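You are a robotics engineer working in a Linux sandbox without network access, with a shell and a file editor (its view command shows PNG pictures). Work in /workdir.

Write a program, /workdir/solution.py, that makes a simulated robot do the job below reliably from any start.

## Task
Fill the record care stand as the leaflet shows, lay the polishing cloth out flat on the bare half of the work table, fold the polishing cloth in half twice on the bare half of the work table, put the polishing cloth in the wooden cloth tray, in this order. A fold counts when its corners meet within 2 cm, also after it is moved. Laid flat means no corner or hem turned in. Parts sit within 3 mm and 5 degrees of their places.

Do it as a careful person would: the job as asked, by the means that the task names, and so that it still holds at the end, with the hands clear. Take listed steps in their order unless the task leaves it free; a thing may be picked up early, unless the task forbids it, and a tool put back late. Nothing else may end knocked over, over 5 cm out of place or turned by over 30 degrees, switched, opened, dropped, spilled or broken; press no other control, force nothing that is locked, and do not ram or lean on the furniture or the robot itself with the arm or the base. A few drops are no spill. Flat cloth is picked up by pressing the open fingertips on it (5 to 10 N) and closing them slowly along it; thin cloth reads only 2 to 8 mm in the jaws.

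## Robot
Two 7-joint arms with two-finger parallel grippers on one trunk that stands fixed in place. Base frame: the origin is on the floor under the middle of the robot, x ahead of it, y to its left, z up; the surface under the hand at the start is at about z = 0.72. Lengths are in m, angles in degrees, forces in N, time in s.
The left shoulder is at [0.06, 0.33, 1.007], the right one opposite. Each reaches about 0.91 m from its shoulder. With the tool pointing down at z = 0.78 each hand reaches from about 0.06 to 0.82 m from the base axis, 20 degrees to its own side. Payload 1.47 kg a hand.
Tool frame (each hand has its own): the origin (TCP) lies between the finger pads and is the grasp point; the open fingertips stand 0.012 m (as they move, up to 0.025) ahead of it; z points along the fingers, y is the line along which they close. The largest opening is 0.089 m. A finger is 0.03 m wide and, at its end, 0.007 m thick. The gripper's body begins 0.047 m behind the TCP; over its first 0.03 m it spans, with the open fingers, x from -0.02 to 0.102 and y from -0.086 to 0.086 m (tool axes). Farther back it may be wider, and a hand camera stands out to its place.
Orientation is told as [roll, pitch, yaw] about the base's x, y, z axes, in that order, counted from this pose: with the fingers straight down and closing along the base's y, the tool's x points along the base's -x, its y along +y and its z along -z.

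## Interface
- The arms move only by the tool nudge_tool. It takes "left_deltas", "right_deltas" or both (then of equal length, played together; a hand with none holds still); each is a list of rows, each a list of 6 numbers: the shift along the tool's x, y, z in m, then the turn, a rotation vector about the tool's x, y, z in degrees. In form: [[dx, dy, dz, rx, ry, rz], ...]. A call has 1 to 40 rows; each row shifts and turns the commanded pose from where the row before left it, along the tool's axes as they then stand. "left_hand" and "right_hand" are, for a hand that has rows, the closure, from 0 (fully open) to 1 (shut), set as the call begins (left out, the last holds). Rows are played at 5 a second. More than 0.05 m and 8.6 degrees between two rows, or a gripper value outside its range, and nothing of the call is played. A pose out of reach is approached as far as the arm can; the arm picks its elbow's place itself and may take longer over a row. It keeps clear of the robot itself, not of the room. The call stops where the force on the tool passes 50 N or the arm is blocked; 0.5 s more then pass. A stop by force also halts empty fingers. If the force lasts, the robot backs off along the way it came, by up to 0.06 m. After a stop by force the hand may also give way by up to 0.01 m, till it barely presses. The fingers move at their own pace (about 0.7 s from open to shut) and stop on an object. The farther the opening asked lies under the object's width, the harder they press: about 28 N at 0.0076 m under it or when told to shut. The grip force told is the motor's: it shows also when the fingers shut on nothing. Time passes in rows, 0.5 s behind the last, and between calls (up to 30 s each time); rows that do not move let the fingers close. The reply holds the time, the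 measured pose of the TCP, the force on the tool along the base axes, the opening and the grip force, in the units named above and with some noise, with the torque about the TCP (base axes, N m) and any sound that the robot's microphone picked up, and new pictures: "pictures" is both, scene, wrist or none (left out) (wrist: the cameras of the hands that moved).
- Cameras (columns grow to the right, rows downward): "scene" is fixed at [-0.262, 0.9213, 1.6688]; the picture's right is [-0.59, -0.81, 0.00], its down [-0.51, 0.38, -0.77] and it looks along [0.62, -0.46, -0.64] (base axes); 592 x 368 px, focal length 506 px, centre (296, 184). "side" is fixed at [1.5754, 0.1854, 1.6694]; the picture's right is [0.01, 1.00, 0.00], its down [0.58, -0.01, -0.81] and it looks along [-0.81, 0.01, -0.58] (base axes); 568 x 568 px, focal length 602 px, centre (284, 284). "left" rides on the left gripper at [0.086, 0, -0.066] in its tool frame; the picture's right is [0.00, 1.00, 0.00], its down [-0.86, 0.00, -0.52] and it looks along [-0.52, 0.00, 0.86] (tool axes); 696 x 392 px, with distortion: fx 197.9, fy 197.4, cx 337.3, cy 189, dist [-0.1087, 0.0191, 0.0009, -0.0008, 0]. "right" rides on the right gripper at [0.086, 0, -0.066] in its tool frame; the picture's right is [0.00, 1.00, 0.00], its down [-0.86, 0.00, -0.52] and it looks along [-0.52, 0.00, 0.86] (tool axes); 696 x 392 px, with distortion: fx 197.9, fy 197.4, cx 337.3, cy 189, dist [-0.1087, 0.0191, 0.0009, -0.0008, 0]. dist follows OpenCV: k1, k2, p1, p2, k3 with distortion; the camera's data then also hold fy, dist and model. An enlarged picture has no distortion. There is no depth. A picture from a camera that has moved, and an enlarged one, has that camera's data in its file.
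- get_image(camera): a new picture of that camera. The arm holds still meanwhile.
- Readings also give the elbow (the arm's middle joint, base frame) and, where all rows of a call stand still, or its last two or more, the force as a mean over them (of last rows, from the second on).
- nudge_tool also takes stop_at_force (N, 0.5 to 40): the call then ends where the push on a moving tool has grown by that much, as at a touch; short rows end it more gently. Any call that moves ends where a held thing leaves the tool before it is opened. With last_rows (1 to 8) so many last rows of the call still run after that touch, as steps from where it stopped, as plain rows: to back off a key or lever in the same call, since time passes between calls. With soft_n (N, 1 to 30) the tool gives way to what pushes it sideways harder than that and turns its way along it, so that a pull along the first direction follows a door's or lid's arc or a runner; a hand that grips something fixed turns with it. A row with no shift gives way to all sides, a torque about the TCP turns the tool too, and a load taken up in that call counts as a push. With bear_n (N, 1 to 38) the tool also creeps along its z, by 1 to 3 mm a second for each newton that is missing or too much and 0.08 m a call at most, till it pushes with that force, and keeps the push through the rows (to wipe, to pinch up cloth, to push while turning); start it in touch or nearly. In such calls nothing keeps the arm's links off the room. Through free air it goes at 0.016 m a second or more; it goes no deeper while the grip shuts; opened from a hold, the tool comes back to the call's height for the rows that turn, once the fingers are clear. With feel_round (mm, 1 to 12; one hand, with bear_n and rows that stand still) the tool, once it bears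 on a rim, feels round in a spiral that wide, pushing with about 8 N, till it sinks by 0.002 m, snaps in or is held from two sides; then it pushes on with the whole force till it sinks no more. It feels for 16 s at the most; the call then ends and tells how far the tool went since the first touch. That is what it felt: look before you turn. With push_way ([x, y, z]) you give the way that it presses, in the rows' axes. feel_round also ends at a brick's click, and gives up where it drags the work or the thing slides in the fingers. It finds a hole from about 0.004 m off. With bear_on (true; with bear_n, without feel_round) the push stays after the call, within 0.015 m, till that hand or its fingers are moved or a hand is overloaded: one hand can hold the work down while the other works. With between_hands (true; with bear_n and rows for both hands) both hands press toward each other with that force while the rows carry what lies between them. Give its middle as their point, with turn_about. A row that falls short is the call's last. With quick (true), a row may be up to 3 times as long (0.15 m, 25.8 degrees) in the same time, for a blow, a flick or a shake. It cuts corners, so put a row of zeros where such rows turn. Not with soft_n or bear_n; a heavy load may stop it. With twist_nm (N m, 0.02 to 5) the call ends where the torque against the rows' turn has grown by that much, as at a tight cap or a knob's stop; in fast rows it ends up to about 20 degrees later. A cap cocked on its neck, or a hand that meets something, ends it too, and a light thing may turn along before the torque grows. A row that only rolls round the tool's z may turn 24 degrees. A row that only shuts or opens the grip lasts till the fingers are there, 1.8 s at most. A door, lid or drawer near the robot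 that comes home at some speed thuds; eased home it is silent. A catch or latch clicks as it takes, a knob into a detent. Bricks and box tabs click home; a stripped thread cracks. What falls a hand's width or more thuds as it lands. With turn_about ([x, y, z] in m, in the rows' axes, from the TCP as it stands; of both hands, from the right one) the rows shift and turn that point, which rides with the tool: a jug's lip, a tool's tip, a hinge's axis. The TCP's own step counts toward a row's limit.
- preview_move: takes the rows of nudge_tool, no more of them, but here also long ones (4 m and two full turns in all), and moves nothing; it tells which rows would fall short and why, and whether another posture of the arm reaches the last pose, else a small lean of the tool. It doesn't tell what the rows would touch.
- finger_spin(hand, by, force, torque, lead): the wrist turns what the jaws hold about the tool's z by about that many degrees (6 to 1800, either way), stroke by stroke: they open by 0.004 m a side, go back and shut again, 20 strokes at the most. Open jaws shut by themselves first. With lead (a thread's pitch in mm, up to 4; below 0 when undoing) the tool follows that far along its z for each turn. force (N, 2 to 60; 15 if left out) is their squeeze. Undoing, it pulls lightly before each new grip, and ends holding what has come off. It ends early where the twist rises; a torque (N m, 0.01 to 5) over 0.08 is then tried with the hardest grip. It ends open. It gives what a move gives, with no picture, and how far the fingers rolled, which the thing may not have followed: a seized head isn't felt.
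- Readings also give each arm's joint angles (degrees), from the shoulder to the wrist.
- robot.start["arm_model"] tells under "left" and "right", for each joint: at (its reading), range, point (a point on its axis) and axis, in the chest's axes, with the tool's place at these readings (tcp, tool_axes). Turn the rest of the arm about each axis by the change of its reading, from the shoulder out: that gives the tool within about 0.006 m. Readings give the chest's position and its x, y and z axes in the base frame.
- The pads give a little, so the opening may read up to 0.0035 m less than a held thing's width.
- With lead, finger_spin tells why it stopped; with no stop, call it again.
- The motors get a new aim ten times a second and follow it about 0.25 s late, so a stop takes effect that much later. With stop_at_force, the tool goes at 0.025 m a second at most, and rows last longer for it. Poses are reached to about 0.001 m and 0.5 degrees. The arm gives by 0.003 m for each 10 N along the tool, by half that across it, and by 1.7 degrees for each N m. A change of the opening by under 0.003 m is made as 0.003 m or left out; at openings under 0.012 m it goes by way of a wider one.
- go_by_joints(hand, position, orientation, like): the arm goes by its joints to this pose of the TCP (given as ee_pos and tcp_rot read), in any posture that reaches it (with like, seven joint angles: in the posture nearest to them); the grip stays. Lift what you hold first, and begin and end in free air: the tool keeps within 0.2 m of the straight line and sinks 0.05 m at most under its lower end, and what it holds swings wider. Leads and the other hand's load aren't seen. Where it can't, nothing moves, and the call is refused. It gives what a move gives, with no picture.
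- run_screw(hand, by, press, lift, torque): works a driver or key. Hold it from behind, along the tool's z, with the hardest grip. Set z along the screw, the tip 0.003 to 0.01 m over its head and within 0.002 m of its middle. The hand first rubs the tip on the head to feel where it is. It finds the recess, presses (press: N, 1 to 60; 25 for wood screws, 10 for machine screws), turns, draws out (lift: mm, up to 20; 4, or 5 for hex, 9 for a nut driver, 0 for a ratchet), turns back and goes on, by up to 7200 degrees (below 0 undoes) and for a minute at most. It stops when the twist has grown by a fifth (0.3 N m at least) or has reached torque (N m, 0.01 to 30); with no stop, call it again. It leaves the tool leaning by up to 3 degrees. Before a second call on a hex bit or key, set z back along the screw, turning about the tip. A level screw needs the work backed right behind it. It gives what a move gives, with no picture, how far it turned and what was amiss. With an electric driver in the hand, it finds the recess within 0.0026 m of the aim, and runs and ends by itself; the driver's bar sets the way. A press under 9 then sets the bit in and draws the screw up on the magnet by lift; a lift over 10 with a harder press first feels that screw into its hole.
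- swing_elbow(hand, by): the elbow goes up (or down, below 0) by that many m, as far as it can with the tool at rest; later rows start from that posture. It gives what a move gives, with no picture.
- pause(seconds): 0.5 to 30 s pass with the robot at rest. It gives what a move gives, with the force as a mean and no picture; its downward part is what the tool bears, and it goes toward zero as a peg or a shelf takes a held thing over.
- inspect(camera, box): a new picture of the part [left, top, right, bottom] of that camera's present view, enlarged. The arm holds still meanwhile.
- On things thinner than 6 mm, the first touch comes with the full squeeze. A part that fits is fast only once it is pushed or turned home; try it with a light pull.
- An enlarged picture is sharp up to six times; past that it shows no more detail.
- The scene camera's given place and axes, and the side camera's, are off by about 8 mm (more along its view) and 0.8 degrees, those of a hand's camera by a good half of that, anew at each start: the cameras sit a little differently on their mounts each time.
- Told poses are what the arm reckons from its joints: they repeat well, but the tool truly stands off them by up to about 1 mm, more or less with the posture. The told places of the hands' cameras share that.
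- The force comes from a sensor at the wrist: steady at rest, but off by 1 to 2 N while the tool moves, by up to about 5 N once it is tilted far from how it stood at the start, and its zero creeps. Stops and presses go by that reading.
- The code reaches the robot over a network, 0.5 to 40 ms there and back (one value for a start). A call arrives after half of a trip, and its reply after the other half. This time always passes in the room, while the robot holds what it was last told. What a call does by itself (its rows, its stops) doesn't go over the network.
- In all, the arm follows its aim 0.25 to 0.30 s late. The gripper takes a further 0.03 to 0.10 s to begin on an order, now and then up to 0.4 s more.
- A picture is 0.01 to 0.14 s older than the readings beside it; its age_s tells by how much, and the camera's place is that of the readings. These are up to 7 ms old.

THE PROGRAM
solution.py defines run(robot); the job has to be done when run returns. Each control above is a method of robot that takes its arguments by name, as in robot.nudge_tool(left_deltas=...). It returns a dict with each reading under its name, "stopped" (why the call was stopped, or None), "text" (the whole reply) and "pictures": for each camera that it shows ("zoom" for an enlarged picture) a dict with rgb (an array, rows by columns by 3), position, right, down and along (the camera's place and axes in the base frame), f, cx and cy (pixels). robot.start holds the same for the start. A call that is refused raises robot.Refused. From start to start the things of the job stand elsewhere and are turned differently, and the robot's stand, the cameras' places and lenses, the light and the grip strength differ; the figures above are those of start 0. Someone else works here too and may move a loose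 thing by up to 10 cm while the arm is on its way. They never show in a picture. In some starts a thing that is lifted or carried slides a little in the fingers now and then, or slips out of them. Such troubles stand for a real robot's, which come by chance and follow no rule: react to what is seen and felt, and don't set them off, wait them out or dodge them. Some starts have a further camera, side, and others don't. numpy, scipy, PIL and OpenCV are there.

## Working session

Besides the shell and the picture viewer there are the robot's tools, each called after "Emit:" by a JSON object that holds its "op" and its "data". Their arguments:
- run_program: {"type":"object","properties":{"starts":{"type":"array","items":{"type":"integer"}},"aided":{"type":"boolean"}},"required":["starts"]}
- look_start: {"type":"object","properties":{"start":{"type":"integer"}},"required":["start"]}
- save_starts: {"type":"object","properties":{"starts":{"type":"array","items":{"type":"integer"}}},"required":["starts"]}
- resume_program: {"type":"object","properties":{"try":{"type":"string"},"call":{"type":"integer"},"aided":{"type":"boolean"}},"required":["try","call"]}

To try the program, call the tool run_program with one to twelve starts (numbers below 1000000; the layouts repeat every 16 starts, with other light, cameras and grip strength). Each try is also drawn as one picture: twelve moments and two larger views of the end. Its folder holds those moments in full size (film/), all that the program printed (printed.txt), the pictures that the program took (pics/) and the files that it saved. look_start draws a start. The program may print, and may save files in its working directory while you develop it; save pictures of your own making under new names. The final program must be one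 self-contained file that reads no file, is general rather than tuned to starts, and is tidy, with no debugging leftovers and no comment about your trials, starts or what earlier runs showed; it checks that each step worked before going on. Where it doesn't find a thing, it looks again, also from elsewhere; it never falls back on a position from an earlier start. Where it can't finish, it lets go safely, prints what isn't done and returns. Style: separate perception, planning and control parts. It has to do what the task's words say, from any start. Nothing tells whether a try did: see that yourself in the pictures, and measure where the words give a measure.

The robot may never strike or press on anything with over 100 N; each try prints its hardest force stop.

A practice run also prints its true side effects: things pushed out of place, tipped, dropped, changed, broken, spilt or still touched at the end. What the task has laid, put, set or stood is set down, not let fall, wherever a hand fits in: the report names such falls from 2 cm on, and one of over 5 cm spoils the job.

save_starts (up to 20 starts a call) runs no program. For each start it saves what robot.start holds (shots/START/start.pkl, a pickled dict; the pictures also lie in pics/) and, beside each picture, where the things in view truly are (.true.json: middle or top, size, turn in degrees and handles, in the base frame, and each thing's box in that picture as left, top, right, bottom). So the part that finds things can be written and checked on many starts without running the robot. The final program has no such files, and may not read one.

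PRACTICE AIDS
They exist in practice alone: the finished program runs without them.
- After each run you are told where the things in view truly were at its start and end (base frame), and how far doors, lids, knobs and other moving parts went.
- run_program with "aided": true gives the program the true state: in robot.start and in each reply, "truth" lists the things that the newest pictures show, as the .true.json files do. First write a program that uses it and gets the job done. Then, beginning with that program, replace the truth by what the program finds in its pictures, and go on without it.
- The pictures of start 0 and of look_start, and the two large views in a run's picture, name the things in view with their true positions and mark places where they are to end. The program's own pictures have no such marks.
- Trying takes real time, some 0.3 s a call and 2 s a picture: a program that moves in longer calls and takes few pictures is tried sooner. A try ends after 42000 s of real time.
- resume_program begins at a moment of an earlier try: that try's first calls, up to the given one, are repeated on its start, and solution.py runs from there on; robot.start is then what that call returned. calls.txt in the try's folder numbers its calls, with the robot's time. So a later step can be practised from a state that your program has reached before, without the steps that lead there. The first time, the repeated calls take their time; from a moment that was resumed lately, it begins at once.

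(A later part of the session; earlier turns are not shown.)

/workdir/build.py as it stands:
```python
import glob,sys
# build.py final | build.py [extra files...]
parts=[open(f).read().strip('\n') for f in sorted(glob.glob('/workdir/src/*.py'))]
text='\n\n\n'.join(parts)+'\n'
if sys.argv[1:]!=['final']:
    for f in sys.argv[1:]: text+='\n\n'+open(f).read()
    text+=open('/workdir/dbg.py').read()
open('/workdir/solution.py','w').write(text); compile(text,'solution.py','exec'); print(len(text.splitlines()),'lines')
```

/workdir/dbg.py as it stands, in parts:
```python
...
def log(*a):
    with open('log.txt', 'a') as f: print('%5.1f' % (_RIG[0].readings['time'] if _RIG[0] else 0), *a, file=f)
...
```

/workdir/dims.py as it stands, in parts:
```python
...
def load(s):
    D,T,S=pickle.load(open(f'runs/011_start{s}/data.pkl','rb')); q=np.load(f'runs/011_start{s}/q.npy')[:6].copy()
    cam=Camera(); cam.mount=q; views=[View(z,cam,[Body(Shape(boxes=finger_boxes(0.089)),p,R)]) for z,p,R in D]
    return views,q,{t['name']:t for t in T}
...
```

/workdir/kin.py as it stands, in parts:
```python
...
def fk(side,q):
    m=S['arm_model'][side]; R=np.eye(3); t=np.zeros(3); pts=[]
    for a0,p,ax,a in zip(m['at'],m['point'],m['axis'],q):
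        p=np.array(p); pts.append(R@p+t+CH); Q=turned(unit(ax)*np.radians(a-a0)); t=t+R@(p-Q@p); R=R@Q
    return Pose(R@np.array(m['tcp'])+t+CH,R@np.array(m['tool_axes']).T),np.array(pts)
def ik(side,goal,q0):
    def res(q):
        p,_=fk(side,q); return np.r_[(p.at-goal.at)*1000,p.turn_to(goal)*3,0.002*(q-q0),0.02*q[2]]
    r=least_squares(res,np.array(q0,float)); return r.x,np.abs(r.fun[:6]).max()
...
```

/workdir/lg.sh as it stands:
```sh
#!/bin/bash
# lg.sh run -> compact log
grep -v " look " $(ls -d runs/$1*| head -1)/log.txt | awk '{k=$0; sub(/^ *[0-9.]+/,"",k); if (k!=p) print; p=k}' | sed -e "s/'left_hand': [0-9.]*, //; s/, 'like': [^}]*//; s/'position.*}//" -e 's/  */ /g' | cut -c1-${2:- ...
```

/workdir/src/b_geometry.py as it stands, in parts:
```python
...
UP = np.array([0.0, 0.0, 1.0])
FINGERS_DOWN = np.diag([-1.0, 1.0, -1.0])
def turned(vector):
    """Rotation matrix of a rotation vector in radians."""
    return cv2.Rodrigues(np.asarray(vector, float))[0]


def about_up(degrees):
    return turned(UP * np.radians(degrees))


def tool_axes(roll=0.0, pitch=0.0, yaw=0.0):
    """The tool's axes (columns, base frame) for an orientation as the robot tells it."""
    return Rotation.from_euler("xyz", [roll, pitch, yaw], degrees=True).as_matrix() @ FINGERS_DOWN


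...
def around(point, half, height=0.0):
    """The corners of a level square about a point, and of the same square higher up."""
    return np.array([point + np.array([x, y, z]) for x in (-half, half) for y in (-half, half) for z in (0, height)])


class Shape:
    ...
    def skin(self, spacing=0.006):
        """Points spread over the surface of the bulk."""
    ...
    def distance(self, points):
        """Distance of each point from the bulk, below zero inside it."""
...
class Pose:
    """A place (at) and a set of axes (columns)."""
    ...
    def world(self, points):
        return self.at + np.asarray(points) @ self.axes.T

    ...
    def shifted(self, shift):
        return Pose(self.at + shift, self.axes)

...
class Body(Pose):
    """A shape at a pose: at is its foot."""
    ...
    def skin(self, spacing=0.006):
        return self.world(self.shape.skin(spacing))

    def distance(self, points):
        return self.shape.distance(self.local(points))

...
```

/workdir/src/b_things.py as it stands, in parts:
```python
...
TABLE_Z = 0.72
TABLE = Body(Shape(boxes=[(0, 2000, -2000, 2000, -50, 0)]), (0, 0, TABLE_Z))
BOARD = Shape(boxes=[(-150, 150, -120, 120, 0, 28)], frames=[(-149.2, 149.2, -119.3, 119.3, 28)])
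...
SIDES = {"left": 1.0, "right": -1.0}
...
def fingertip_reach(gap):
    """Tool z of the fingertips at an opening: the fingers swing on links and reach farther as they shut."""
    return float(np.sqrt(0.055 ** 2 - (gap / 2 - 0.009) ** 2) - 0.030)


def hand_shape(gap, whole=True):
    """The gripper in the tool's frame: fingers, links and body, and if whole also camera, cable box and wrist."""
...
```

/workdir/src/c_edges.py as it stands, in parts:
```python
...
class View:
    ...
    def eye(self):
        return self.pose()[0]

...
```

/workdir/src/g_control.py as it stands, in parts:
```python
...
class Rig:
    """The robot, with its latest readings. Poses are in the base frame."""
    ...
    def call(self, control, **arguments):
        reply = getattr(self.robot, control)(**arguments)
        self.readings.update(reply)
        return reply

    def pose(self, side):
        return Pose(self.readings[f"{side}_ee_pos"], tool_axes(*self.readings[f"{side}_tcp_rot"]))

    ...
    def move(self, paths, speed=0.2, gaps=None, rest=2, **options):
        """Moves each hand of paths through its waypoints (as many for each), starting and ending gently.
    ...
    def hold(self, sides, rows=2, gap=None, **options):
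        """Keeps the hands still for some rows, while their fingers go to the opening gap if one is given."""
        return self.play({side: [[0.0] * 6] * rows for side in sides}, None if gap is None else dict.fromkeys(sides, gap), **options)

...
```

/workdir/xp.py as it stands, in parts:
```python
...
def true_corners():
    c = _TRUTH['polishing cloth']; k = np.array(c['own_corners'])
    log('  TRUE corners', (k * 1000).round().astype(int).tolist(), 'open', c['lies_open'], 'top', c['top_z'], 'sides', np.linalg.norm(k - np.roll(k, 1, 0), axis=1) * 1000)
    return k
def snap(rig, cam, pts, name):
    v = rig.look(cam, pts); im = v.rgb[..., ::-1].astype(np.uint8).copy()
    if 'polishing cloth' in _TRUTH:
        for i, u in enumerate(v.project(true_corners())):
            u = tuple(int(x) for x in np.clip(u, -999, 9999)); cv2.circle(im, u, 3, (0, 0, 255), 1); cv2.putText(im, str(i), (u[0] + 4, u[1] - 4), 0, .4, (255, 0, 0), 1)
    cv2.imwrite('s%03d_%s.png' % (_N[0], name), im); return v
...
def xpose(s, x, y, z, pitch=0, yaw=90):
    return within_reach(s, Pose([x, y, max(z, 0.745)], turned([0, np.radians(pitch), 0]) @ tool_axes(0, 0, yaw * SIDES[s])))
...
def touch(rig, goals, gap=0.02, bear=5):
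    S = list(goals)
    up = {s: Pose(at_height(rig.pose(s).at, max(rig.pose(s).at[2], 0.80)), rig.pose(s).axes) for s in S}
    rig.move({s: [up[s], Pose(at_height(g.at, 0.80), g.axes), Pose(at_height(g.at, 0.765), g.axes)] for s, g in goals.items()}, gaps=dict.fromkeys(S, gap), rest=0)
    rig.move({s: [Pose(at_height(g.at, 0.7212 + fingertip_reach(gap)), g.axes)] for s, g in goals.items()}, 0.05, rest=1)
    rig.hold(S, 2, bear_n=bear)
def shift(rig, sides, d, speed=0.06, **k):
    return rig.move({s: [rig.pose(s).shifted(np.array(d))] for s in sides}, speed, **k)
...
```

View /workdir/start0/pics/000_side.png

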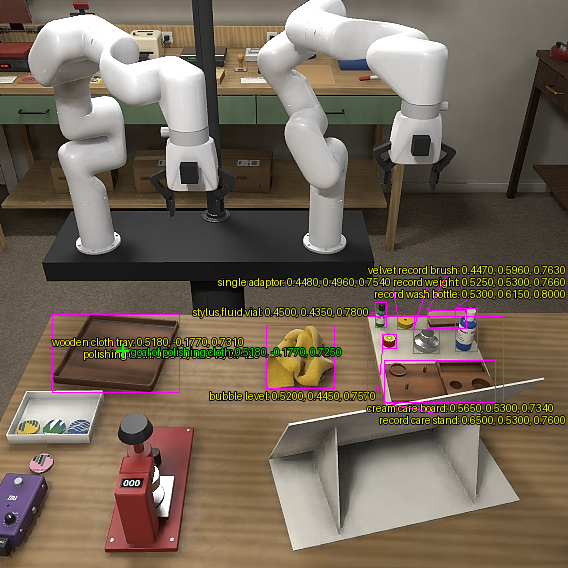

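View /workdir/start0/pics/000_scene.png

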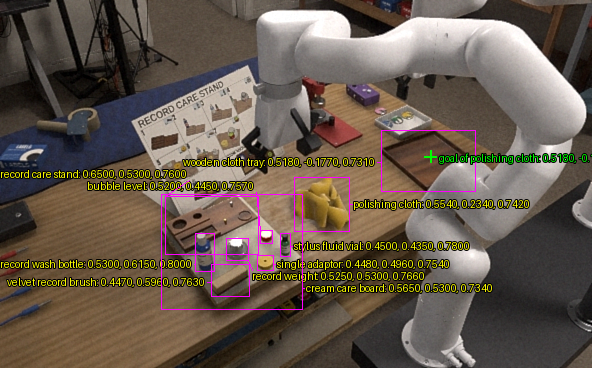

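```bash
cd /workdir && ./lg.sh 018 230 | head -40; echo; ./lg.sh 019 230 | head -30; echo; ./lg.sh 020 230 | head -20; ls runs/018_start9 runs/019_start9
```

```text
196.7 TRUE corners [[376, 197, 721], [386, -115, 732], [697, -113, 721], [682, 180, 732]] open 0.98 top 0.732 sides [306.7 312.4 311.2 293.6]
200.5 #1 nudge 16 l [500.6 200. 900.1] [ 0.2 0. 89.8] gap 0.0 g22 F[-0.3 0.2 -0.1] 
203.1 #2 nudge 10 {'right_hand': 0.38} l [532.1 168.3 759.5] [ 0. 0.1 89.8] gap 55.4 g0 F[-0.5 0.1 0.3] r [541.1 -94. 759.6] [ -0.2 -0.1 -90.2] gap 55.4 g0 F[ 0. 0.5 -0.1] 
205.5 #3 nudge 5 l [532.1 169.2 743.3] [ 0. 0. 90.3] gap 55.4 g1 F[-0.4 0.2 2. ] r [541.4 -94.6 743.2] [ -0.1 -0.1 -90.2] gap 55.4 g0 F[0.6 0.1 2. ] 
206.5 #4 nudge 2 {'bear_n': 7} l [532.5 169.1 743.1] [ 0. -0.1 90.3] gap 55.8 g2 F[-1.7 0.8 6.1] r [541.7 -94.5 743.1] [ -0.1 -0.2 -90.2] gap 55.8 g1 F[-0.8 -1. 6. ] 
212.3 #5 nudge 2 {'right_hand': 1.0, 'bear_n': 7} l [533.5 168.6 745.8] [-0.5 -0.3 90.4] gap 2.0 g8 F[-0.4 0.5 8.4] r [542.4 -93.5 745.9] [ 0.5 0.1 -90. ] gap 2.3 g8 F[1. 0.5 5.9] 
215.8 #6 nudge 15 l [639.1 172. 904.9] [ 0.2 0.1 90. ] gap 2.0 g8 F[-0.4 0.3 -0.2] r [640.4 -92.6 905.2] [ -0.7 -0.1 -90. ] gap 2.3 g8 F[-0.1 -0.1 0.1] 
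215.8 TRUE corners [[640, 208, 741], [638, -104, 727], [660, -119, 756], [662, 174, 750]] open 0.09 top 0.896 sides [ 41.5 312.3 39.4 293.1]
220.1 #8 nudge 18 l [429.8 171.1 753. ] [-35. 0.2 89.9] gap 2.0 g8 F[-0.4 0.8 0.1] r [430.7 -90.5 751.6] [ 35.2 0. -89.8] gap 2.3 g8 F[0.2 0.2 0.5] 
220.1 TRUE corners [[580, 211, 721], [594, -102, 721], [568, -123, 724], [576, 178, 732]] open 0.52 top 0.745 sides [ 35. 313.3 33.6 301.2]
221.6 #10 nudge 3 {'right_hand': 0.78} l [429.9 171.1 753.1] [-35. 0.2 89.9] gap 19.9 g0 F[-0.7 0.9 -0.1] r [430.7 -90.5 751.6] [ 35.2 0. -89.8] gap 20.3 g0 F[0.1 0.4 0.5] 
221.6 TRUE corners [[580, 211, 721], [594, -102, 721], [569, -122, 723], [577, 178, 733]] open 0.52 top 0.737 sides [ 35.2 313.3 32.1 300.3]
224.8 #12 nudge 13 l [381.1 171.2 850. ] [ 0.1 0.2 90.1] gap 19.9 g0 F[-0.3 0.2 -0.2] r [380.3 -90.5 850.3] [ 0.1 0.3 -90. ] gap 20.3 g0 F[-0.2 -0.3 -0.2] 
227.2 #13 nudge 9 r [ 419.2 -250. 950.6] [ -0.1 -0.1 -70.5] gap 20.3 g0 F[0.3 0.3 0. ] 
231.4 #14 nudge 18 l [473.5 35.1 965.8] [ 0.1 -7.7 -2.4] gap 19.9 g0 F[-0.2 0.5 -0.1] 
231.4 TRUE corners [[580, 211, 721], [594, -102, 721], [569, -122, 723], [577, 178, 733]] open 0.53 top 0.735 sides [ 35.2 313.3 32.1 300.3]
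231.4 done real 311

231.5 TRUE corners [[580, 211, 721], [594, -102, 721], [569, -122, 723], [577, 178, 733]] open 0.53 top 0.735 sides [ 35.2 313.3 32.1 300.3]
234.1 #1 nudge 10 l [449.2 250.8 900.5] [ 0.2 -0.1 10.1] gap 19.9 g0 F[-0.3 0.2 -0.2] 
237.3 #2 nudge 13 {'right_hand': 1.0} r [548.3 -91.5 764.2] [-0.2 -0.1 0.3] gap 0.0 g21 F[ 0. 0.2 -0.1] 
238.9 #3 nudge 5 r [548.8 -91.9 746.2] [ 0. 0.3 -0.2] gap 0.0 g21 F[-0.2 -0.1 2. ] 
239.8 #4 nudge 2 {'bear_n': 2} r [548.4 -91.7 746.1] [ 0. 0.3 -0.2] gap 0.0 g21 F[0.5 0. 2.2] 
242.2 #5 nudge 9 {'bear_n': 2} r [573.7 -77.2 746.2] [ 0. 0.3 -0.2] gap 0.0 g21 F[-1. 0.1 2.4] 
244.2 #6 nudge 7 r [573.3 -77.5 825.6] [ 0. 0.2 -0.1] gap 0.0 g21 F[-0.2 0. -0.2] 
244.2 TRUE corners [[576, 216, 721], [621, -85, 721], [597, -107, 721], [575, 183, 733]] open 0.52 top 0.735 sides [ 35.1 304.3 32.6 291.1]
247.7 #8 nudge 14 r [ 420.3 -250. 949.4] [ 0.2 0. -70. ] gap 0.0 g21 F[-0.1 0.2 0. ] 
251.0 #9 nudge 10 {'left_hand': 0.3} l [515.2 52. 760.1] [ 0.1 -0.1 0.4] gap 62.4 g0 F[-0.3 0.2 -0.1] 
252.6 #10 nudge 5 l [514.2 51.9 742.9] [-0.3 0.1 -0.1] gap 62.4 g0 F[-0.4 0.7 -0.3] 
254.2 #11 nudge 2 {'bear_n': 7} l [515.8 50.2 741.9] [-0.1 -0.1 -0.1] gap 62.0 g1 F[ 1.2 -0.8 8.8] 
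257.1 #12 nudge 2 {'bear_n': 7} l [516.9 50.2 746.8] [-0.2 -0.1 -0.1] gap 12.1 g28 F[0.2 0.9 7.1] 
258.1 #13 nudge 2 {'bear_n': 3} l [516.2 50.5 746.7] [-0.2 0. -0.1] gap 12.1 g27 F[1. 0.2 3.9] 
258.1 TRUE corners [[578, 196, 721], [621, -72, 721], [598, -85, 722], [575, 162, 733]] open 0.44 top 0.749 sides [ 36.2 271.4 26.4 248.3]
261.3 #15 nudge 13 l [512.8 52.2 908. ] [-0.2 0.3 -0.1] gap 12.1 g27 F[ 0. 0.3 -0.7] 
261.3 TRUE corners [[515, 182, 721], [516, -57, 721], [584, 35, 741], [569, 84, 771]] open 0.24 top 0.898 sides [122.6 239. 116.1 59.4]
261.3 TRUE corners [[515, 182, 721], [516, -57, 721], [584, 36, 741], [569, 84, 771]] open 0.24 top 0.898 sides [122.6 239. 116.9 58.6]
261.3 done real 440

196.7 TRUE corners [[376, 197, 721], [386, -115, 732], [697, -113, 721], [682, 180, 732]] open 0.98 top 0.732 sides [306.7 312.4 311.2 293.6]
199.1 #1 nudge 9 {'left_hand': 0.04} l [449.8 40.2 764.6] [-0.1 0.2 -0.1] gap 84.6 g0 F[-0.7 0.5 0.1] 
200.7 #2 nudge 5 l [450.1 40.3 746. ] [-0.1 0.1 0. ] gap 84.6 g0 F[-0.5 0.3 -0.1] 
201.7 #3 nudge 2 {'bear_n': 4} l [450.1 40.2 742.9] [-0.1 0.1 0. ] gap 84.6 g0 F[-0.3 0.3 -0.2] 
203.8 #4 nudge 8 {'bear_n': 4} l [425.8 39.4 734.7] [-0.1 -0.1 -0.1] gap 85.4 g1 F[0.7 0.4 4.3] 
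206.2 #5 nudge 9 l [423.7 39.8 852.2] [-0.1 -0.2 -0.1] gap 84.6 g0 F[-0.4 0.4 -0.4] 
206.2 TRUE corners [[374, 197, 721], [385, -116, 731], [695, -112, 721], [680, 180, 732]] open 0.98 top 0.732 sides [306.7 313.4 310.2 292.6]
212.3 #6 go_by 0 {'hand': 'left', l [379.9 221.2 878.3] [-41.9 -0.1 0. ] gap 84.6 g0 F[-0.6 0. -0.2] 
212.3 [-15.3, -14.2, 10.7, 153.1, 53.9, 59.8, 138.5]
217.3 #7 go_by 0 {'hand': 'right', r [ 380.5 -139.7 878.4] [42.2 -0.3 -0.1] gap 0.0 g23 F[-0.4 0.2 0.3] 
217.3 [-3.5, -13.5, 15.4, 153.2, 64.0, 51.3, 144.3]
219.8 #8 nudge 12 {'right_hand': 0.16} l [361.4 203.5 744.5] [-42.1 0. 0.1] gap 75.7 g0 F[-0.4 -0.9 2. ] r [ 361. -123.5 744.7] [41.4 0. 0. ] gap 76.4 g1 F[-0.1 -0.7 3. ] STOP stopped in row 10 (left hand): the force on the tool p
219.8 TRUE corners [[374, 197, 721], [385, -116, 731], [695, -112, 721], [680, 180, 732]] open 0.98 top 0.732 sides [306.7 313.4 310.2 292.6]
222.3 #11 nudge 4 {'right_hand': 1.0} l [361.3 203.9 744.3] [-41.9 0.2 0.2] gap 0.0 g23 F[-0.5 0.2 -0.1] r [ 360.6 -124. 744.9] [41.4 0.1 0. ] gap 0.0 g23 F[-0.2 0.4 0.5] 
222.3 TRUE corners [[374, 197, 721], [385, -116, 731], [695, -112, 721], [680, 180, 732]] open 0.98 top 0.732 sides [306.7 313.4 310.2 292.6]
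228.4 #14 nudge 27 l [491.9 189.1 820.1] [ 34.7 -5.9 -171.6] gap 0.0 g23 F[-0.2 0.2 -0.1] r [ 491.9 -107.6 818.7] [-35. -5.9 171.8] gap 0.0 g22 F[-0.2 0.5 0.4] 
228.4 TRUE corners [[374, 197, 721], [385, -116, 731], [695, -112, 721], [680, 180, 732]] open 0.98 top 0.732 sides [306.7 313.4 310.2 292.6]
233.6 #17 nudge 22 l [676.4 185.5 753.8] [ 27.9 0. 180. ] gap 0.0 g23 F[-0.6 0. 0.1] r [ 687.6 -102.1 754.1] [-27.6 0.2 179.9] gap 0.0 g22 F[-0.3 0.2 0.1] 
233.6 TRUE corners [[374, 197, 721], [385, -116, 731], [695, -112, 721], [682, 183, 732]] open 0.98 top 0.732 sides [308.5 313.4 310.2 295.5]
235.0 #19 nudge 3 {'right_hand': 0.85} l [676.4 185.5 753.8] [ 27.9 0. 180. ] gap 12.9 g0 F[-0.5 0.2 0. ] r [ 687.5 -102.1 754. ] [-27.6 0.2 179.9] gap 12.9 g0 F[-0.6 0.6 0.3] 
runs/018_start9:
calls.txt
film
film.png
log.txt
pics
printed.txt
s007_hang.png
s009_laid.png
s011_open.png
s015_top.png
s016_end.png
solution.py
v007.pkl
v009.pkl
v011.pkl
v015.pkl
v016.pkl

runs/019_start9:
calls.txt
film
film.png
log.txt
pics
printed.txt
s007_dragged.png
s014_pinched.png
s016_hang.png
s017_hang.png
solution.py
v007.pkl
v014.pkl
v016.pkl
v017.pkl
```

```bash
cd /workdir && cat kin.py; python - <<'E'
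import pickle,json,numpy as np
np.set_printoptions(precision=3,suppress=True)
s=pickle.load(open('shots/0/start.pkl','rb'))
for side in ('left','right'):
    m=s['arm_model'][side]
    print(side, {k:v for k,v in m.items() if k!='joints'} if isinstance(m,dict) else '')
    for j in m['joints']: print(j)
import glob
for k in range(16):
    T={}
    for f in glob.glob(f'shots/{k}/*.true.json')+glob.glob(f'shots/{k}/pics/*.true.json'):
        t=json.load(open(f)); t=t['things'] if isinstance(t,dict) else t
        T.update({x['name']:x for x in t})
    b=T['cream care board'];tr=T['wooden cloth tray']
    print(k,'edge %.3f'%(b['centre'][0]-.195),'board',b['centre'][:2],b.get('yaw'),'tray',tr['centre'][:2],tr.get('yaw'),'free y %.3f..%.3f'%(tr['centre'][1]+.113,b['centre'][1]-.12), 'side' in pickle.load(open(f'shots/{k}/start.pkl','rb'))['pictures'])
print(T.keys()); print(T['polishing cloth'])
E
```

```text
exec(open('/workdir/lib.py').read())
from scipy.optimize import least_squares
S=pickle.load(open('/workdir/shots/9/start.pkl','rb')); CH=np.array([0,0,1.007])
def fk(side,q):
    m=S['arm_model'][side]; R=np.eye(3); t=np.zeros(3); pts=[]
    for a0,p,ax,a in zip(m['at'],m['point'],m['axis'],q):
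        p=np.array(p); pts.append(R@p+t+CH); Q=turned(unit(ax)*np.radians(a-a0)); t=t+R@(p-Q@p); R=R@Q
    return Pose(R@np.array(m['tcp'])+t+CH,R@np.array(m['tool_axes']).T),np.array(pts)
def ik(side,goal,q0):
    def res(q):
        p,_=fk(side,q); return np.r_[(p.at-goal.at)*1000,p.turn_to(goal)*3,0.002*(q-q0),0.02*q[2]]
    r=least_squares(res,np.array(q0,float)); return r.x,np.abs(r.fun[:6]).max()
def side_axes(side,theta,phi,flip=False):
    s=SIDES[side]; return about_up(s*phi)@turned([np.radians(-s*theta),0,0])@tool_axes(0,0,180*flip)
if __name__=='__main__':
  print(fk('left',S['left_joint angles'])[0].at,S['left_ee_pos'])
  for side,pts in (('left',[(0.31,0.35),(0.31,0.21),(0.46,0.21),(0.46,0.3),(0.31,0.1)]),('right',[(0.31,0.06),(0.31,-0.1),(0.46,-0.1),(0.46,0.1)])):
    for x,y in pts:
      for phi in (0,20,40):
        out=[]
        for dx,z in ((0,0.735),(0.1,1.02),(0.18,0.88)):
            g=Pose([x+dx,y,z],side_axes(side,42,phi))
            q,e=ik(side,g,[0,0,0,90,0,90,-135] if not out else q); out.append('%s e%.0f'%(q.round().astype(int),e))
            if len(out)==1: w=fk(side,q)[1][5]
        print(side[0],x,y,phi,*out,'wr %.2f'%apart(w,SHOULDERS[side]))
left {'at': [-74.66, -30.02, 37.94, 116.47, 17.92, 88.09, 138.72], 'range': [[-175.0, 175.0], [-116.0, 118.0], [-175.0, 175.0], [-3.0, 181.0], [-175.0, 175.0], [-95.0, 178.0], [-175.0, 175.0]], 'point': [[0.06, 0.33, 0.0], [0.06, 0.33, 0.0], [0.0212, 0.1886, 0.2537], [0.0618, 0.2147, 0.2744], [0.3367, 0.424, 0.3369], [0.3367, 0.424, 0.3369], [0.3939, 0.4742, 0.24]], 'axis': [[0.0, 0.0, -1.0], [-0.9644, 0.2646, 0.0], [0.1324, 0.4825, -0.8658], [-0.6197, 0.722, 0.3076], [-0.7515, -0.6589, 0.0327], [-0.6593, 0.7519, 0.0001], [-0.0004, -0.0004, 1.0]], 'slides': [False, False, False, False, False, False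, False], 'tcp': [0.394, 0.4742, 0.0902], 'tool_axes': [[-1.0, 0.0006, -0.0004], [0.0006, 1.0, 0.0004], [0.0004, 0.0004, -1.0]]}Traceback (most recent call last):
  File "<stdin>", line 7, in <module>
KeyError: 'joints'
```

```bash
cd /workdir && python - <<'E'
import pickle,json,numpy as np
np.set_printoptions(precision=3,suppress=True)
import glob
for k in range(16):
    T={}
    for f in glob.glob(f'shots/{k}/*.true.json')+glob.glob(f'shots/{k}/pics/*.true.json'):
        t=json.load(open(f)); t=t['things'] if isinstance(t,dict) else t
        T.update({x['name']:x for x in t})
    b=T['cream care board'];tr=T['wooden cloth tray']
    print(k,'edge %.3f'%(b['centre'][0]-.195),'board',b['centre'][:2],b.get('yaw'),'tray',tr['centre'][:2],tr.get('yaw'),'free y %.3f..%.3f'%(tr['centre'][1]+.113,b['centre'][1]-.12), 'side' in pickle.load(open(f'shots/{k}/start.pkl','rb'))['pictures'])
print(T.keys()); print(T['polishing cloth'])
E
```

```text
0 edge 0.370 board [0.565, 0.53] -90.0 tray [0.518, -0.177] -98.0 free y -0.064..0.410 True
1 edge 0.470 board [0.665, 0.38] -90.0 tray [0.616, -0.298] -94.0 free y -0.185..0.260 True
2 edge 0.420 board [0.615, 0.43] -90.0 tray [0.553, -0.254] -89.0 free y -0.141..0.310 True
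3 edge 0.470 board [0.665, 0.48] -90.0 tray [0.617, -0.22] -90.0 free y -0.107..0.360 TrueTraceback (most recent call last):
  File "<stdin>", line 9, in <module>
KeyError: 'wooden cloth tray'
```

```bash
cd /workdir && python - <<'E'
import pickle,json,numpy as np
np.set_printoptions(precision=3,suppress=True)
import glob
for k in range(4,16):
    T={}
    for f in glob.glob(f'shots/{k}/*.true.json')+glob.glob(f'shots/{k}/pics/*.true.json'):
        t=json.load(open(f)); t=t['things'] if isinstance(t,dict) else t
        T.update({x['name']:x for x in t})
    b=T['cream care board'];tr=T.get('wooden cloth tray',{'centre':[9,9]})
    print(k,'edge %.3f'%(b['centre'][0]-.195),'board',b['centre'][:2],'tray',tr['centre'][:2],tr.get('yaw'),'free y %.3f..%.3f'%(tr['centre'][1]+.113,b['centre'][1]-.12), 'side' in pickle.load(open(f'shots/{k}/start.pkl','rb'))['pictures'])
print(list(T.keys())); print(T['polishing cloth'])
E
```

```text
4 edge 0.420 board [0.615, 0.38] tray [9, 9] None free y 9.113..0.260 True
5 edge 0.320 board [0.515, 0.48] tray [0.453, -0.154] -92.0 free y -0.041..0.360 True
6 edge 0.470 board [0.665, 0.48] tray [0.607, -0.22] -86.0 free y -0.107..0.360 True
7 edge 0.470 board [0.665, 0.43] tray [9, 9] None free y 9.113..0.310 True
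8 edge 0.370 board [0.565, 0.48] tray [0.509, -0.18] -92.0 free y -0.067..0.360 True
9 edge 0.370 board [0.565, 0.38] tray [9, 9] None free y 9.113..0.260 True
10 edge 0.370 board [0.565, 0.38] tray [9, 9] None free y 9.113..0.260 True
11 edge 0.470 board [0.665, 0.43] tray [0.605, -0.218] -92.0 free y -0.105..0.310 True
12 edge 0.470 board [0.665, 0.43] tray [0.619, -0.259] -96.0 free y -0.146..0.310 True
13 edge 0.320 board [0.515, 0.38] tray [0.458, -0.29] -88.0 free y -0.177..0.260 True
14 edge 0.320 board [0.515, 0.53] tray [0.468, -0.134] -97.0 free y -0.021..0.410 True
15 edge 0.470 board [0.665, 0.38] tray [9, 9] None free y 9.113..0.260 True
['record wash bottle', 'stylus fluid vial', 'record weight', 'single adaptor', 'velvet record brush', 'bubble level', 'polishing cloth', 'bare half of the work table', 'tray', 'cream care board', 'record care stand']
{'name': 'polishing cloth', 'centre': [0.654, 0.084, 0.742], 'corners': [[0.736, 0.018, 0.725], [0.734, 0.126, 0.728], [0.578, 0.145, 0.735], [0.555, 0.067, 0.732]], 'top_z': 0.793, 'own_corners': [[0.674, 0.063, 0.721], [0.736, 0.018, 0.725], [0.65, 0.124, 0.721], [0.548, 0.106, 0.721]], 'lies_open': 0.21, 'box': [170, 148, 239, 227]}
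```

```bash
cd /workdir && cat > t.py <<'E'
exec(open('kin.py').read().split("if __name__")[0])
def flat(side,el,az,roll=0):
    s=SIDES[side]; return about_up(s*(90-az))@turned([np.radians(-s*(90-el)),0,0])@tool_axes(0,0,-s*roll)
print(flat('left',25,75)[:,2],flat('left',25,75)[:,0],flat('left',25,90,90)[:,0],flat('right',25,90,90)[:,0])
for side,pts in (('left',[(0.32,0.36),(0.32,0.21),(0.32,0.12),(0.47,0.21),(0.47,0.32)]),('right',[(0.32,0.05),(0.32,0.13),(0.32,-0.1),(0.47,-0.1),(0.47,0.1)])):
  for e,y in pts:
    out=[];q=[0,5,0,135,50,60,130]
    for dx,z,el,az,ro in ((-0.02,0.73,25,75,0),(-0.04,1.0,25,85,60),(0.16,0.87,25,90,60),(0.28,0.75,60,90,170)):
        g=Pose([e+dx,y,z],flat(side,el,az,ro)); q,er=ik(side,g,q); out.append('%s%s'%(' '.join('%4d'%v for v in q),'!' if er>1 else ' '))
        if len(out)==1: w=fk(side,q)[1][5]
    print(side[0],e,'%5.2f'%y,'|'.join(out),w)
E
python t.py
```

```text
[ 0.23 -0.88 -0.42] [-0.97 -0.26  0.  ] [-0.    0.42 -0.91] [-0.   -0.42 -0.91]
l 0.32  0.36  -48   28    0  148   54   67   93 | -53  -19    0  145   38  107   63 | -31   24    0  117   51   87   62 | -13   37    0  103   37   52  -29  [0.25 0.54 0.9 ]
l 0.32  0.21  -18   24    0  161   89   64   83 | -28  -45    0  165   56   96   83 | -11   16    0  130   66   75   64 |   3   35    0  108   45   43  -22  [0.26 0.4  0.9 ]
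l 0.32  0.12    6   24    0  163  114   67   82 |   2  -54    0  171   70   72   97 |   1   14    0  132   77   68   65 |  13   37    0  106   48   39  -15  [0.26 0.31 0.9 ]
l 0.47  0.21  -10   32    0  138   89   64  100 | -14  -12    0  141   64   81   80 |  -9   38    0   96   65   78   76 |   1   63    0   58   34   62   -6  [0.39 0.39 0.9 ]
l 0.47  0.32  -27   35    0  131   71   68  103 | -31   -3    0  131   54   93   74 | -20   43    0   87   58   88   75 |  -9  100    0   -8   29   93    0  [0.38 0.5  0.9 ]
r 0.32  0.05   45   27    0  150  150   63   90 |  52  -27    0  155  105   30   87 |  26   20    0  124   95   55   69 |  29   46    0   91   47   36    1  [ 0.25 -0.13  0.9 ]
r 0.32  0.13   55   31    0  138  159   55   93 |  61  -12    0  141  117   24   79 |  35   26    0  115  101   49   72 |  35   53    0   78   43   36   12  [ 0.25 -0.05  0.9 ]
r 0.32 -0.10   11   24    0  162  119   68   83 |  10  -53    0  171   73   65   98 |   4   15    0  132   79   66   65 |  15   37    0  105   49   39  -13  [ 0.26 -0.29  0.9 ]
r 0.47 -0.10    8   31    0  138  108   61   99 |   6  -14    0  144   76   66   85 |   3   37    0   98   73   70   78 |  10   66    0   53   35   59    2  [ 0.39 -0.28  0.9 ]
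r 0.47  0.10   37   39    0  122  134   50  104 |  38    0    0  129   96   41   87 |  23   44    0   85   84   56   86 |  20   86   27   22    0   54   29! [ 0.38 -0.08  0.9 ]
```

```bash
cd /workdir && cat > t.py <<'E'
exec(open('kin.py').read().split("if __name__")[0])
def flat(side,el,az,roll=0):
    s=SIDES[side]; return about_up(s*(90-az))@turned([np.radians(-s*(90-el)),0,0])@tool_axes(0,0,s*roll)
for side,pts in (('left',[(0.32,0.36),(0.32,0.21),(0.32,0.12),(0.47,0.21),(0.47,0.32)]),('right',[(0.32,0.05),(0.32,0.13),(0.32,-0.1),(0.47,-0.1),(0.47,0.1)])):
  for e,y in pts:
    out=[];q=[0,25,0,135,-90,-60,-90]
    for dx,z,el,az,ro in ((-0.02,0.73,28,75,0),(-0.02,0.88,25,90,70),(0.08,0.86,30,90,110),(0.17,0.75,58,90,170)):
        g=Pose([e+dx,y,z],flat(side,el,az,ro)); q,er=ik(side,g,q); out.append('%s%s'%(' '.join('%4d'%v for v in q),'!' if er>1 else ' '))
        if len(out)==1: w=fk(side,q)[1][[3,5]]
    print(side[0],e,'%5.2f'%y,'|'.join(out),w[1])
E
python t.py
```

```text
l 0.32  0.36  -57   56    0  128 -130  -59  -94 | -47   33    0  128 -141  -78   -8 | -36   41    0  110 -135  -78   42 | -23   49    0   93 -143  -56  120  [0.23 0.6  0.78]
l 0.32  0.21  -37   56    0  153  -95  -55 -123 | -28   25    0  149 -120  -67  -15 | -19   33    0  128 -117  -67   38 |  -5   43    0  104 -132  -46  125  [0.2  0.44 0.79]
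l 0.32  0.12   -6   59    0  158  -65  -73 -128 | -10   22    0  156 -101  -65  -18 |  -6   31    0  132 -104  -62   37 |   5   44    0  103 -127  -42  132  [0.19 0.34 0.79]
l 0.47  0.21  -20   56    0  123  -95  -62  -91 | -17   39    0  115 -116  -74    4 | -12   53    0   84 -119  -75   62 |   6   87  -50   26  -95  -84  150! [0.38 0.45 0.78]
l 0.47  0.32  -34   60    0  110 -114  -65  -80 | -29   45    0  103 -127  -82    6 | -22   60    0   70 -126  -85   63 |  -3   88  -56   26  -92  -88  141! [0.4  0.57 0.78]
r 0.32  0.05   40   56    0  146  -29  -81 -102 |  26   24    0  150  -65  -63  -15 |  19   33    0  127  -82  -55   41 |  25   52   -1   84 -129  -40  156  [ 0.22 -0.19  0.78]
r 0.32  0.13   51   55    0  136  -20  -73  -95 |  38   28    0  140  -55  -58  -10 |  29   37    0  118  -75  -50   46 |  34   61   -1   63 -137  -43  175  [ 0.23 -0.11  0.78]
r 0.32 -0.10    1   59    0  158  -60  -77 -126 |  -5   22    0  156  -96  -65  -19 |  -3   31    0  133 -101  -62   37 |   7   44    0  102 -127  -42  134  [ 0.19 -0.33  0.79]
r 0.47 -0.10   -2   55    0  129  -74  -63  -95 |  -2   37    0  120 -102  -68    4 |  -1   51    0   88 -111  -68   63 |  17   87  -52   26  -92  -78  159! [ 0.38 -0.34  0.78]
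r 0.47  0.10   28   58    0  117  -47  -59  -87 |  22   41    0  109  -82  -57   11 |  19   58    0   71 -102  -57   78 |  34   86  -50   27  -90  -60  172! [ 0.39 -0.15  0.78]
```

```bash
cd /workdir && ./lg.sh 021 200 | head -12; sed -n '105,116p' runs/021_start9/calls.txt | cut -c1-120
cat >> xp.py <<'E'
def flat_axes(s, el, az, roll):
    k = SIDES[s]; return about_up(k * (90 - az)) @ turned([np.radians(-k * (90 - el)), 0, 0]) @ tool_axes(0, 0, 180 + k * roll)
def flatpose(s, q, el, az, roll, gap=0.0):
    """q: middle of the lower pad's tip line"""
    axes = flat_axes(s, el, az, roll); n = SIDES[s] * axes[:, 1]
    return Pose(np.array(q) + n * gap / 2 - fingertip_reach(gap) * axes[:, 2], axes)
def posture(rig, s, pose, like):
    rpy = Rotation.from_matrix(pose.axes @ FINGERS_DOWN).as_euler('xyz', degrees=True)
    rig.call('go_by_joints', hand=s, position=[float(x) for x in pose.at], orientation=[float(x) for x in rpy], like=like)
    log(rig.readings[s + '_joint angles'])
E
python - <<'E'
exec(open('/workdir/lib.py').read())
exec('def flat_axes'+open('/workdir/xp.py').read().split('def flat_axes')[1])
for s in SIDES:
    for r in (-35,0,90,180):
        a=flat_axes(s,28,75,r); print(s,r,'x',a[:,0],'n',SIDES[s]*a[:,1],'z',a[:,2])
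E
```

```text
196.7 TRUE corners [[376, 197, 721], [386, -115, 732], [697, -113, 721], [682, 180, 732]] open 0.98 top 0.732 sides [306.7 312.4 311.2 293.6]
199.1 #1 nudge 9 {'left_hand': 0.04} l [449.8 40.2 764.6] [-0.1 0.2 -0.1] gap 84.6 g0 F[-0.7 0.5 0.1] 
200.9 #2 nudge 6 l [449.8 39.9 735.2] [-0.1 0.1 0. ] gap 84.6 g0 F[-0.5 0.5 0.2] 
201.9 #3 nudge 2 {'bear_n': 4} l [450.3 39.7 734.8] [0. 0.1 0. ] gap 85.0 g2 F[-1.4 0.1 4.1] 
204.3 #4 nudge 9 {'bear_n': 4} l [419.3 40. 734.9] [ 0. -0.2 0. ] gap 85.0 g1 F[0.4 0.6 4.6] 
206.7 #5 nudge 9 l [416.7 39.8 852.4] [-0.1 0. 0. ] gap 84.6 g0 F[-0.7 0.2 -0.2] 
206.7 TRUE corners [[356, 197, 705], [353, -115, 723], [667, -112, 721], [653, 179, 732]] open 0.95 top 0.732 sides [298.8 312.5 314. 291.5]
212.8 #6 go_by 0 {'hand': 'left', l [369.7 221. 878. ] [-42. 0.1 0.2] gap 84.6 g0 F[-0.7 0. -0.2] 
212.8 [-14.5, -16.1, 9.7, 155.0, 53.9, 60.1, 138.6]
217.7 #7 go_by 0 {'hand': 'right', r [ 370.2 -139.1 877.8] [42. 0. -0.2] gap 0.0 g23 F[-0.4 0.6 0.5] 
217.7 [4.9, -15.2, 7.8, 155.3, 63.0, 49.7, 145.7]
220.1 #8 nudge 9 {'right_hand': 0.16} l [351.4 215.7 782.9] [-42. 0. 0.1] gap 74.9 g0 F[-0.4 0.6 0. ] r [ 352.6 -134.2 783. ] [42. 0. 0.] gap 75.3 g0 F[-0.5 0.4 0.6] 
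105 196.7 s inspect
106 196.7 s inspect
107 199.1 s nudge_tool
108 200.9 s nudge_tool
109 201.9 s nudge_tool
110 204.3 s nudge_tool
111 206.7 s nudge_tool
112 212.8 s go_by_joints
113 217.7 s go_by_joints
114 220.1 s nudge_tool
115 223.3 s nudge_tool
116 223.3 s inspect
left -35 x [ 0.86 -0.05  0.51] n [-0.45 -0.52  0.72] z [ 0.23 -0.85 -0.47]
left 0 x [0.97 0.26 0.  ] n [ 0.12 -0.45  0.88] z [ 0.23 -0.85 -0.47]
left 90 x [-0.12  0.45 -0.88] n [0.97 0.26 0.  ] z [ 0.23 -0.85 -0.47]
left 180 x [-0.97 -0.26 -0.  ] n [-0.12  0.45 -0.88] z [ 0.23 -0.85 -0.47]
right -35 x [0.86 0.05 0.51] n [-0.45  0.52  0.72] z [ 0.23  0.85 -0.47]
right 0 x [ 0.97 -0.26 -0.  ] n [0.12 0.45 0.88] z [ 0.23  0.85 -0.47]
right 90 x [-0.12 -0.45 -0.88] n [ 0.97 -0.26 -0.  ] z [ 0.23  0.85 -0.47]
right 180 x [-0.97  0.26  0.  ] n [-0.12 -0.45 -0.88] z [ 0.23  0.85 -0.47]
```

```bash
cd /workdir && python - <<'E'
exec(open('/workdir/lib.py').read())
exec('def flat_axes'+open('/workdir/xp.py').read().split('def flat_axes')[1])
board=Body(BOARD,[0.195,0.0,TABLE_Z],np.eye(3))
for el in (22,28,35):
  for az in (75,82,90):
    out=[]
    for roll,z,g in ((-35,-0.03,0.05),(-35,-0.015,0.05),(-15,-0.008,0.05),(-10,-0.004,0.0),(0,-0.004,0.0)):
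        for x in np.arange(0,-0.08,-0.001):
            p=flatpose('left',[x,-0.12-0.055,TABLE_Z+z],el,az,roll,g); sk=p.world(hand_shape(g).skin(0.004))
            if TABLE.distance(sk).min()>0.003: break
        out.append('x%3.0f b%3.0f'%(x*1000,board.distance(sk).min()*1000))
    print(el,az,' | '.join(out))
E
```

```text
22 75 x-23 b 25 | x-23 b 37 | x-20 b 17 | x-20 b -7 | x-19 b-14
22 82 x-31 b 26 | x-27 b 36 | x-25 b 16 | x-26 b -7 | x-20 b-14
22 90 x-40 b 30 | x-38 b 40 | x-36 b 17 | x-38 b -7 | x-30 b-14
28 75 x-23 b 28 | x-23 b 40 | x-20 b 22 | x-19 b -1 | x-19 b-14
28 82 x-31 b 31 | x-27 b 40 | x-21 b 20 | x-26 b -1 | x-20 b-14
28 90 x-40 b 36 | x-38 b 46 | x-25 b 21 | x-38 b -1 | x-30 b-14
35 75 x-23 b 32 | x-23 b 44 | x-20 b 27 | x-19 b  6 | x-20 b -6
35 82 x-27 b 35 | x-27 b 44 | x-21 b 26 | x-26 b  6 | x-20 b -6
35 90 x-38 b 43 | x-38 b 46 | x-25 b 28 | x-38 b  6 | x-30 b -6
```

```bash
cd /workdir && cat > e1.py <<'E'
LIKE = [0, 25, 0, 140, 80, 60, -120]
def grasp_flat(rig, edge, ys):
    def both(*pts): return {s: [flatpose(s, [edge + x, ys[s] + SIDES[s] * o, TABLE_Z + z], el, az, ro, g) for x, o, z, el, az, ro, g in pts] for s in SIDES}
    for s in SIDES: posture(rig, s, flatpose(s, [edge - 0.02, ys[s] + SIDES[s] * 0.04, 0.82], 35, 80, -35, 0.05), LIKE)
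    rig.move(both((-0.032, 0.04, 0.015, 28, 75, -35, 0.05)), 0.12, gaps=dict.fromkeys(SIDES, 0.05), rest=1)
    if rig.move(both((-0.03, 0.04, -0.032, 28, 75, -35, 0.05), (-0.024, 0.03, -0.032, 28, 75, -35, 0.05), (-0.024, 0, -0.032, 28, 75, -35, 0.05)), 0.1, stop_at_force=4, rest=1): return False
    snap(rig, 'left', None, 'under'); snap(rig, 'right', None, 'under')
    if rig.move(both((-0.024, 0, -0.016, 28, 75, -33, 0.05), (-0.022, 0, -0.009, 28, 75, -22, 0.05)), 0.1, stop_at_force=4, rest=1): return False
    snap(rig, 'left', None, 'scooped'); snap(rig, 'right', None, 'scooped')
    rig.move(both((-0.021, 0, -0.005, 28, 75, -22, 0.025)), 0.05, gaps=dict.fromkeys(SIDES, 0.025), rest=1)
    rig.move(both((-0.021, 0, -0.002, 28, 75, -22, 0.0)), 0.05, gaps=dict.fromkeys(SIDES, 0.0), rest=2)
    snap(rig, 'left', None, 'shut'); snap(rig, 'right', None, 'shut')
    return True
def flip(rig, edge, ys, far, watch):
    x0 = edge - 0.021
    def arc(*pts):
        out = {}
        for s in SIDES:
            x1 = far[s][0] - 0.011; y1 = far[s][1] - SIDES[s] * 0.022; out[s] = []
            for a, k, el, az, ro in pts:
                u = (1 - k * np.cos(np.radians(a))) / 2
                out[s].append(flatpose(s, [x0 + u * (x1 - x0), ys[s] + u * (y1 - ys[s]) + SIDES[s] * 0.002, TABLE_Z + 0.006 + k * (x1 - x0) / 2 * np.sin(np.radians(a))], el, az, ro))
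        return out
    rig.move(arc((8, 1, 28, 75, -18), (22, 0.98, 26, 80, 0), (45, 0.95, 22, 85, 30), (70, 0.92, 16, 90, 65), (92, 0.9, 15, 90, 95)), 0.1, rest=1)
    watch('mid')
    rig.move(arc((115, 0.9, 25, 90, 122), (138, 0.92, 42, 88, 145), (160, 0.96, 54, 85, 162)), 0.08, rest=1)
    watch('late'); snap(rig, 'left', None, 'late')
    rig.move(arc((180, 1.0, 58, 85, 172)), 0.04, rest=1)
    watch('down')
    rig.hold(SIDES, 3, 0.013)
    rig.move({s: [rig.pose(s).shifted(-0.035 * rig.pose(s).axes[:, 2]), rig.pose(s).shifted(-0.035 * rig.pose(s).axes[:, 2] + UP * 0.08)] for s in SIDES}, 0.08)
    watch('end')
def run(robot):
    rig = Rig(robot); k = true_corners(); edge = 0.37
    touch(rig, {'left': xpose('left', 0.44, 0.175, 0), 'right': xpose('right', 0.445, -0.095, 0)}, 0.02, 4)
    rig.move({'left': [rig.pose('left').shifted([edge - 0.032 - k[0][0], 0, 0])], 'right': [rig.pose('right').shifted([edge - 0.032 - k[1][0] + 0.003, 0, 0])]}, 0.04, bear_n=4)
    shift(rig, SIDES, [0, 0, 0.12], 0.15)
    k = true_corners()
    ys = {'left': k[0][1] - 0.022, 'right': k[1][1] + 0.022}
    if not grasp_flat(rig, edge, ys): return
    k = true_corners()
    flip(rig, edge, ys, {'left': k[3] + [0.004, 0.016, 0], 'right': k[2]}, lambda n: snap(rig, 'side', around(np.array([edge + 0.15, 0.04, 0.72]), 0.15, 0.1), n))
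E
python build.py xp.py e1.py
```

```text
1329 lines
```

Emit:
{"op": "resume_program", "data": {"try": "017_start9", "call": 106, "aided": true}}

```text
start 9: the program ran to its end; ended at 239 s after 28 calls; force stops 0; side effects: none; picture: runs/022_start9/film.png
truly, at the start (base frame, m): record wash bottle middle [0.53, 0.465, 0.8], turned -90.0 degrees; stylus fluid vial middle [0.45, 0.285, 0.78], turned -90.0 degrees; record weight middle [0.525, 0.38, 0.766], turned -90.0 degrees; single adaptor middle [0.448, 0.346, 0.754], turned -90.0 degrees; velvet record brush middle [0.447, 0.446, 0.763], turned -86.0 degrees; bubble level middle [0.52, 0.295, 0.757], turned -90.0 degrees; polishing cloth middle [0.554, 0.084, 0.742], its own corners [[0.574, 0.063, 0.721], [0.636, 0.018, 0.725], [0.55, 0.124, 0.721], [0.448, 0.106, 0.721]], 21% lying open; bare half of the work table top [0.65, 0.31, 0.72], turned -90.0 degrees; tray top [0.507, -0.275, 0.725], turned -88.0 degrees; cream care board middle [0.565, 0.38, 0.734], turned -90.0 degrees; record care stand middle [0.65, 0.38, 0.76], turned -90.0 degrees
truly, at the end (base frame, m): record wash bottle middle [0.53, 0.465, 0.8], turned -90.0 degrees; stylus fluid vial middle [0.479, 0.325, 0.759], turned 118.0 degrees; record weight middle [0.525, 0.38, 0.766], turned -90.0 degrees; single adaptor middle [0.448, 0.346, 0.754], turned -90.0 degrees; velvet record brush middle [0.447, 0.446, 0.763], turned -86.0 degrees; bubble level middle [0.52, 0.295, 0.757], turned -90.0 degrees; polishing cloth middle [0.497, 0.038, 0.719], its own corners [[0.357, 0.198, 0.695], [0.352, -0.112, 0.699], [0.652, -0.122, 0.721], [0.647, 0.178, 0.73]], 92% lying open; bare half of the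 work table top [0.65, 0.31, 0.72], turned -90.0 degrees; tray top [0.507, -0.275, 0.725], turned -88.0 degrees; record care stand middle [0.65, 0.38, 0.76], turned -90.0 degrees; cream care board middle [0.565, 0.38, 0.734], turned -90.0 degrees; leaflet middle [0.866, 0.215, 0.853], turned -89.0 degrees; wooden cloth tray middle [0.507, -0.275, 0.731], turned -88.0 degrees; pin badge middle [0.748, -0.36, 0.727], turned -97.0 degrees; badge press plunger middle [0.92, -0.19, 0.857], slid to -0.0 (shut 0.0, open 0.031); badge die slide middle [0.909, -0.19, 0.742], slid to 0.0 (shut 0.0, open 0.1)
truly, parts that move: badge die slide slides from 0 (shut) to 100 (open) mm: 0 at the start, 0 to 0 on the way, 0 at the end; badge press plunger slides from 0 (shut) to 31 (open) mm: -0 at the start, -0 to -0 on the way, -0 at the end
```

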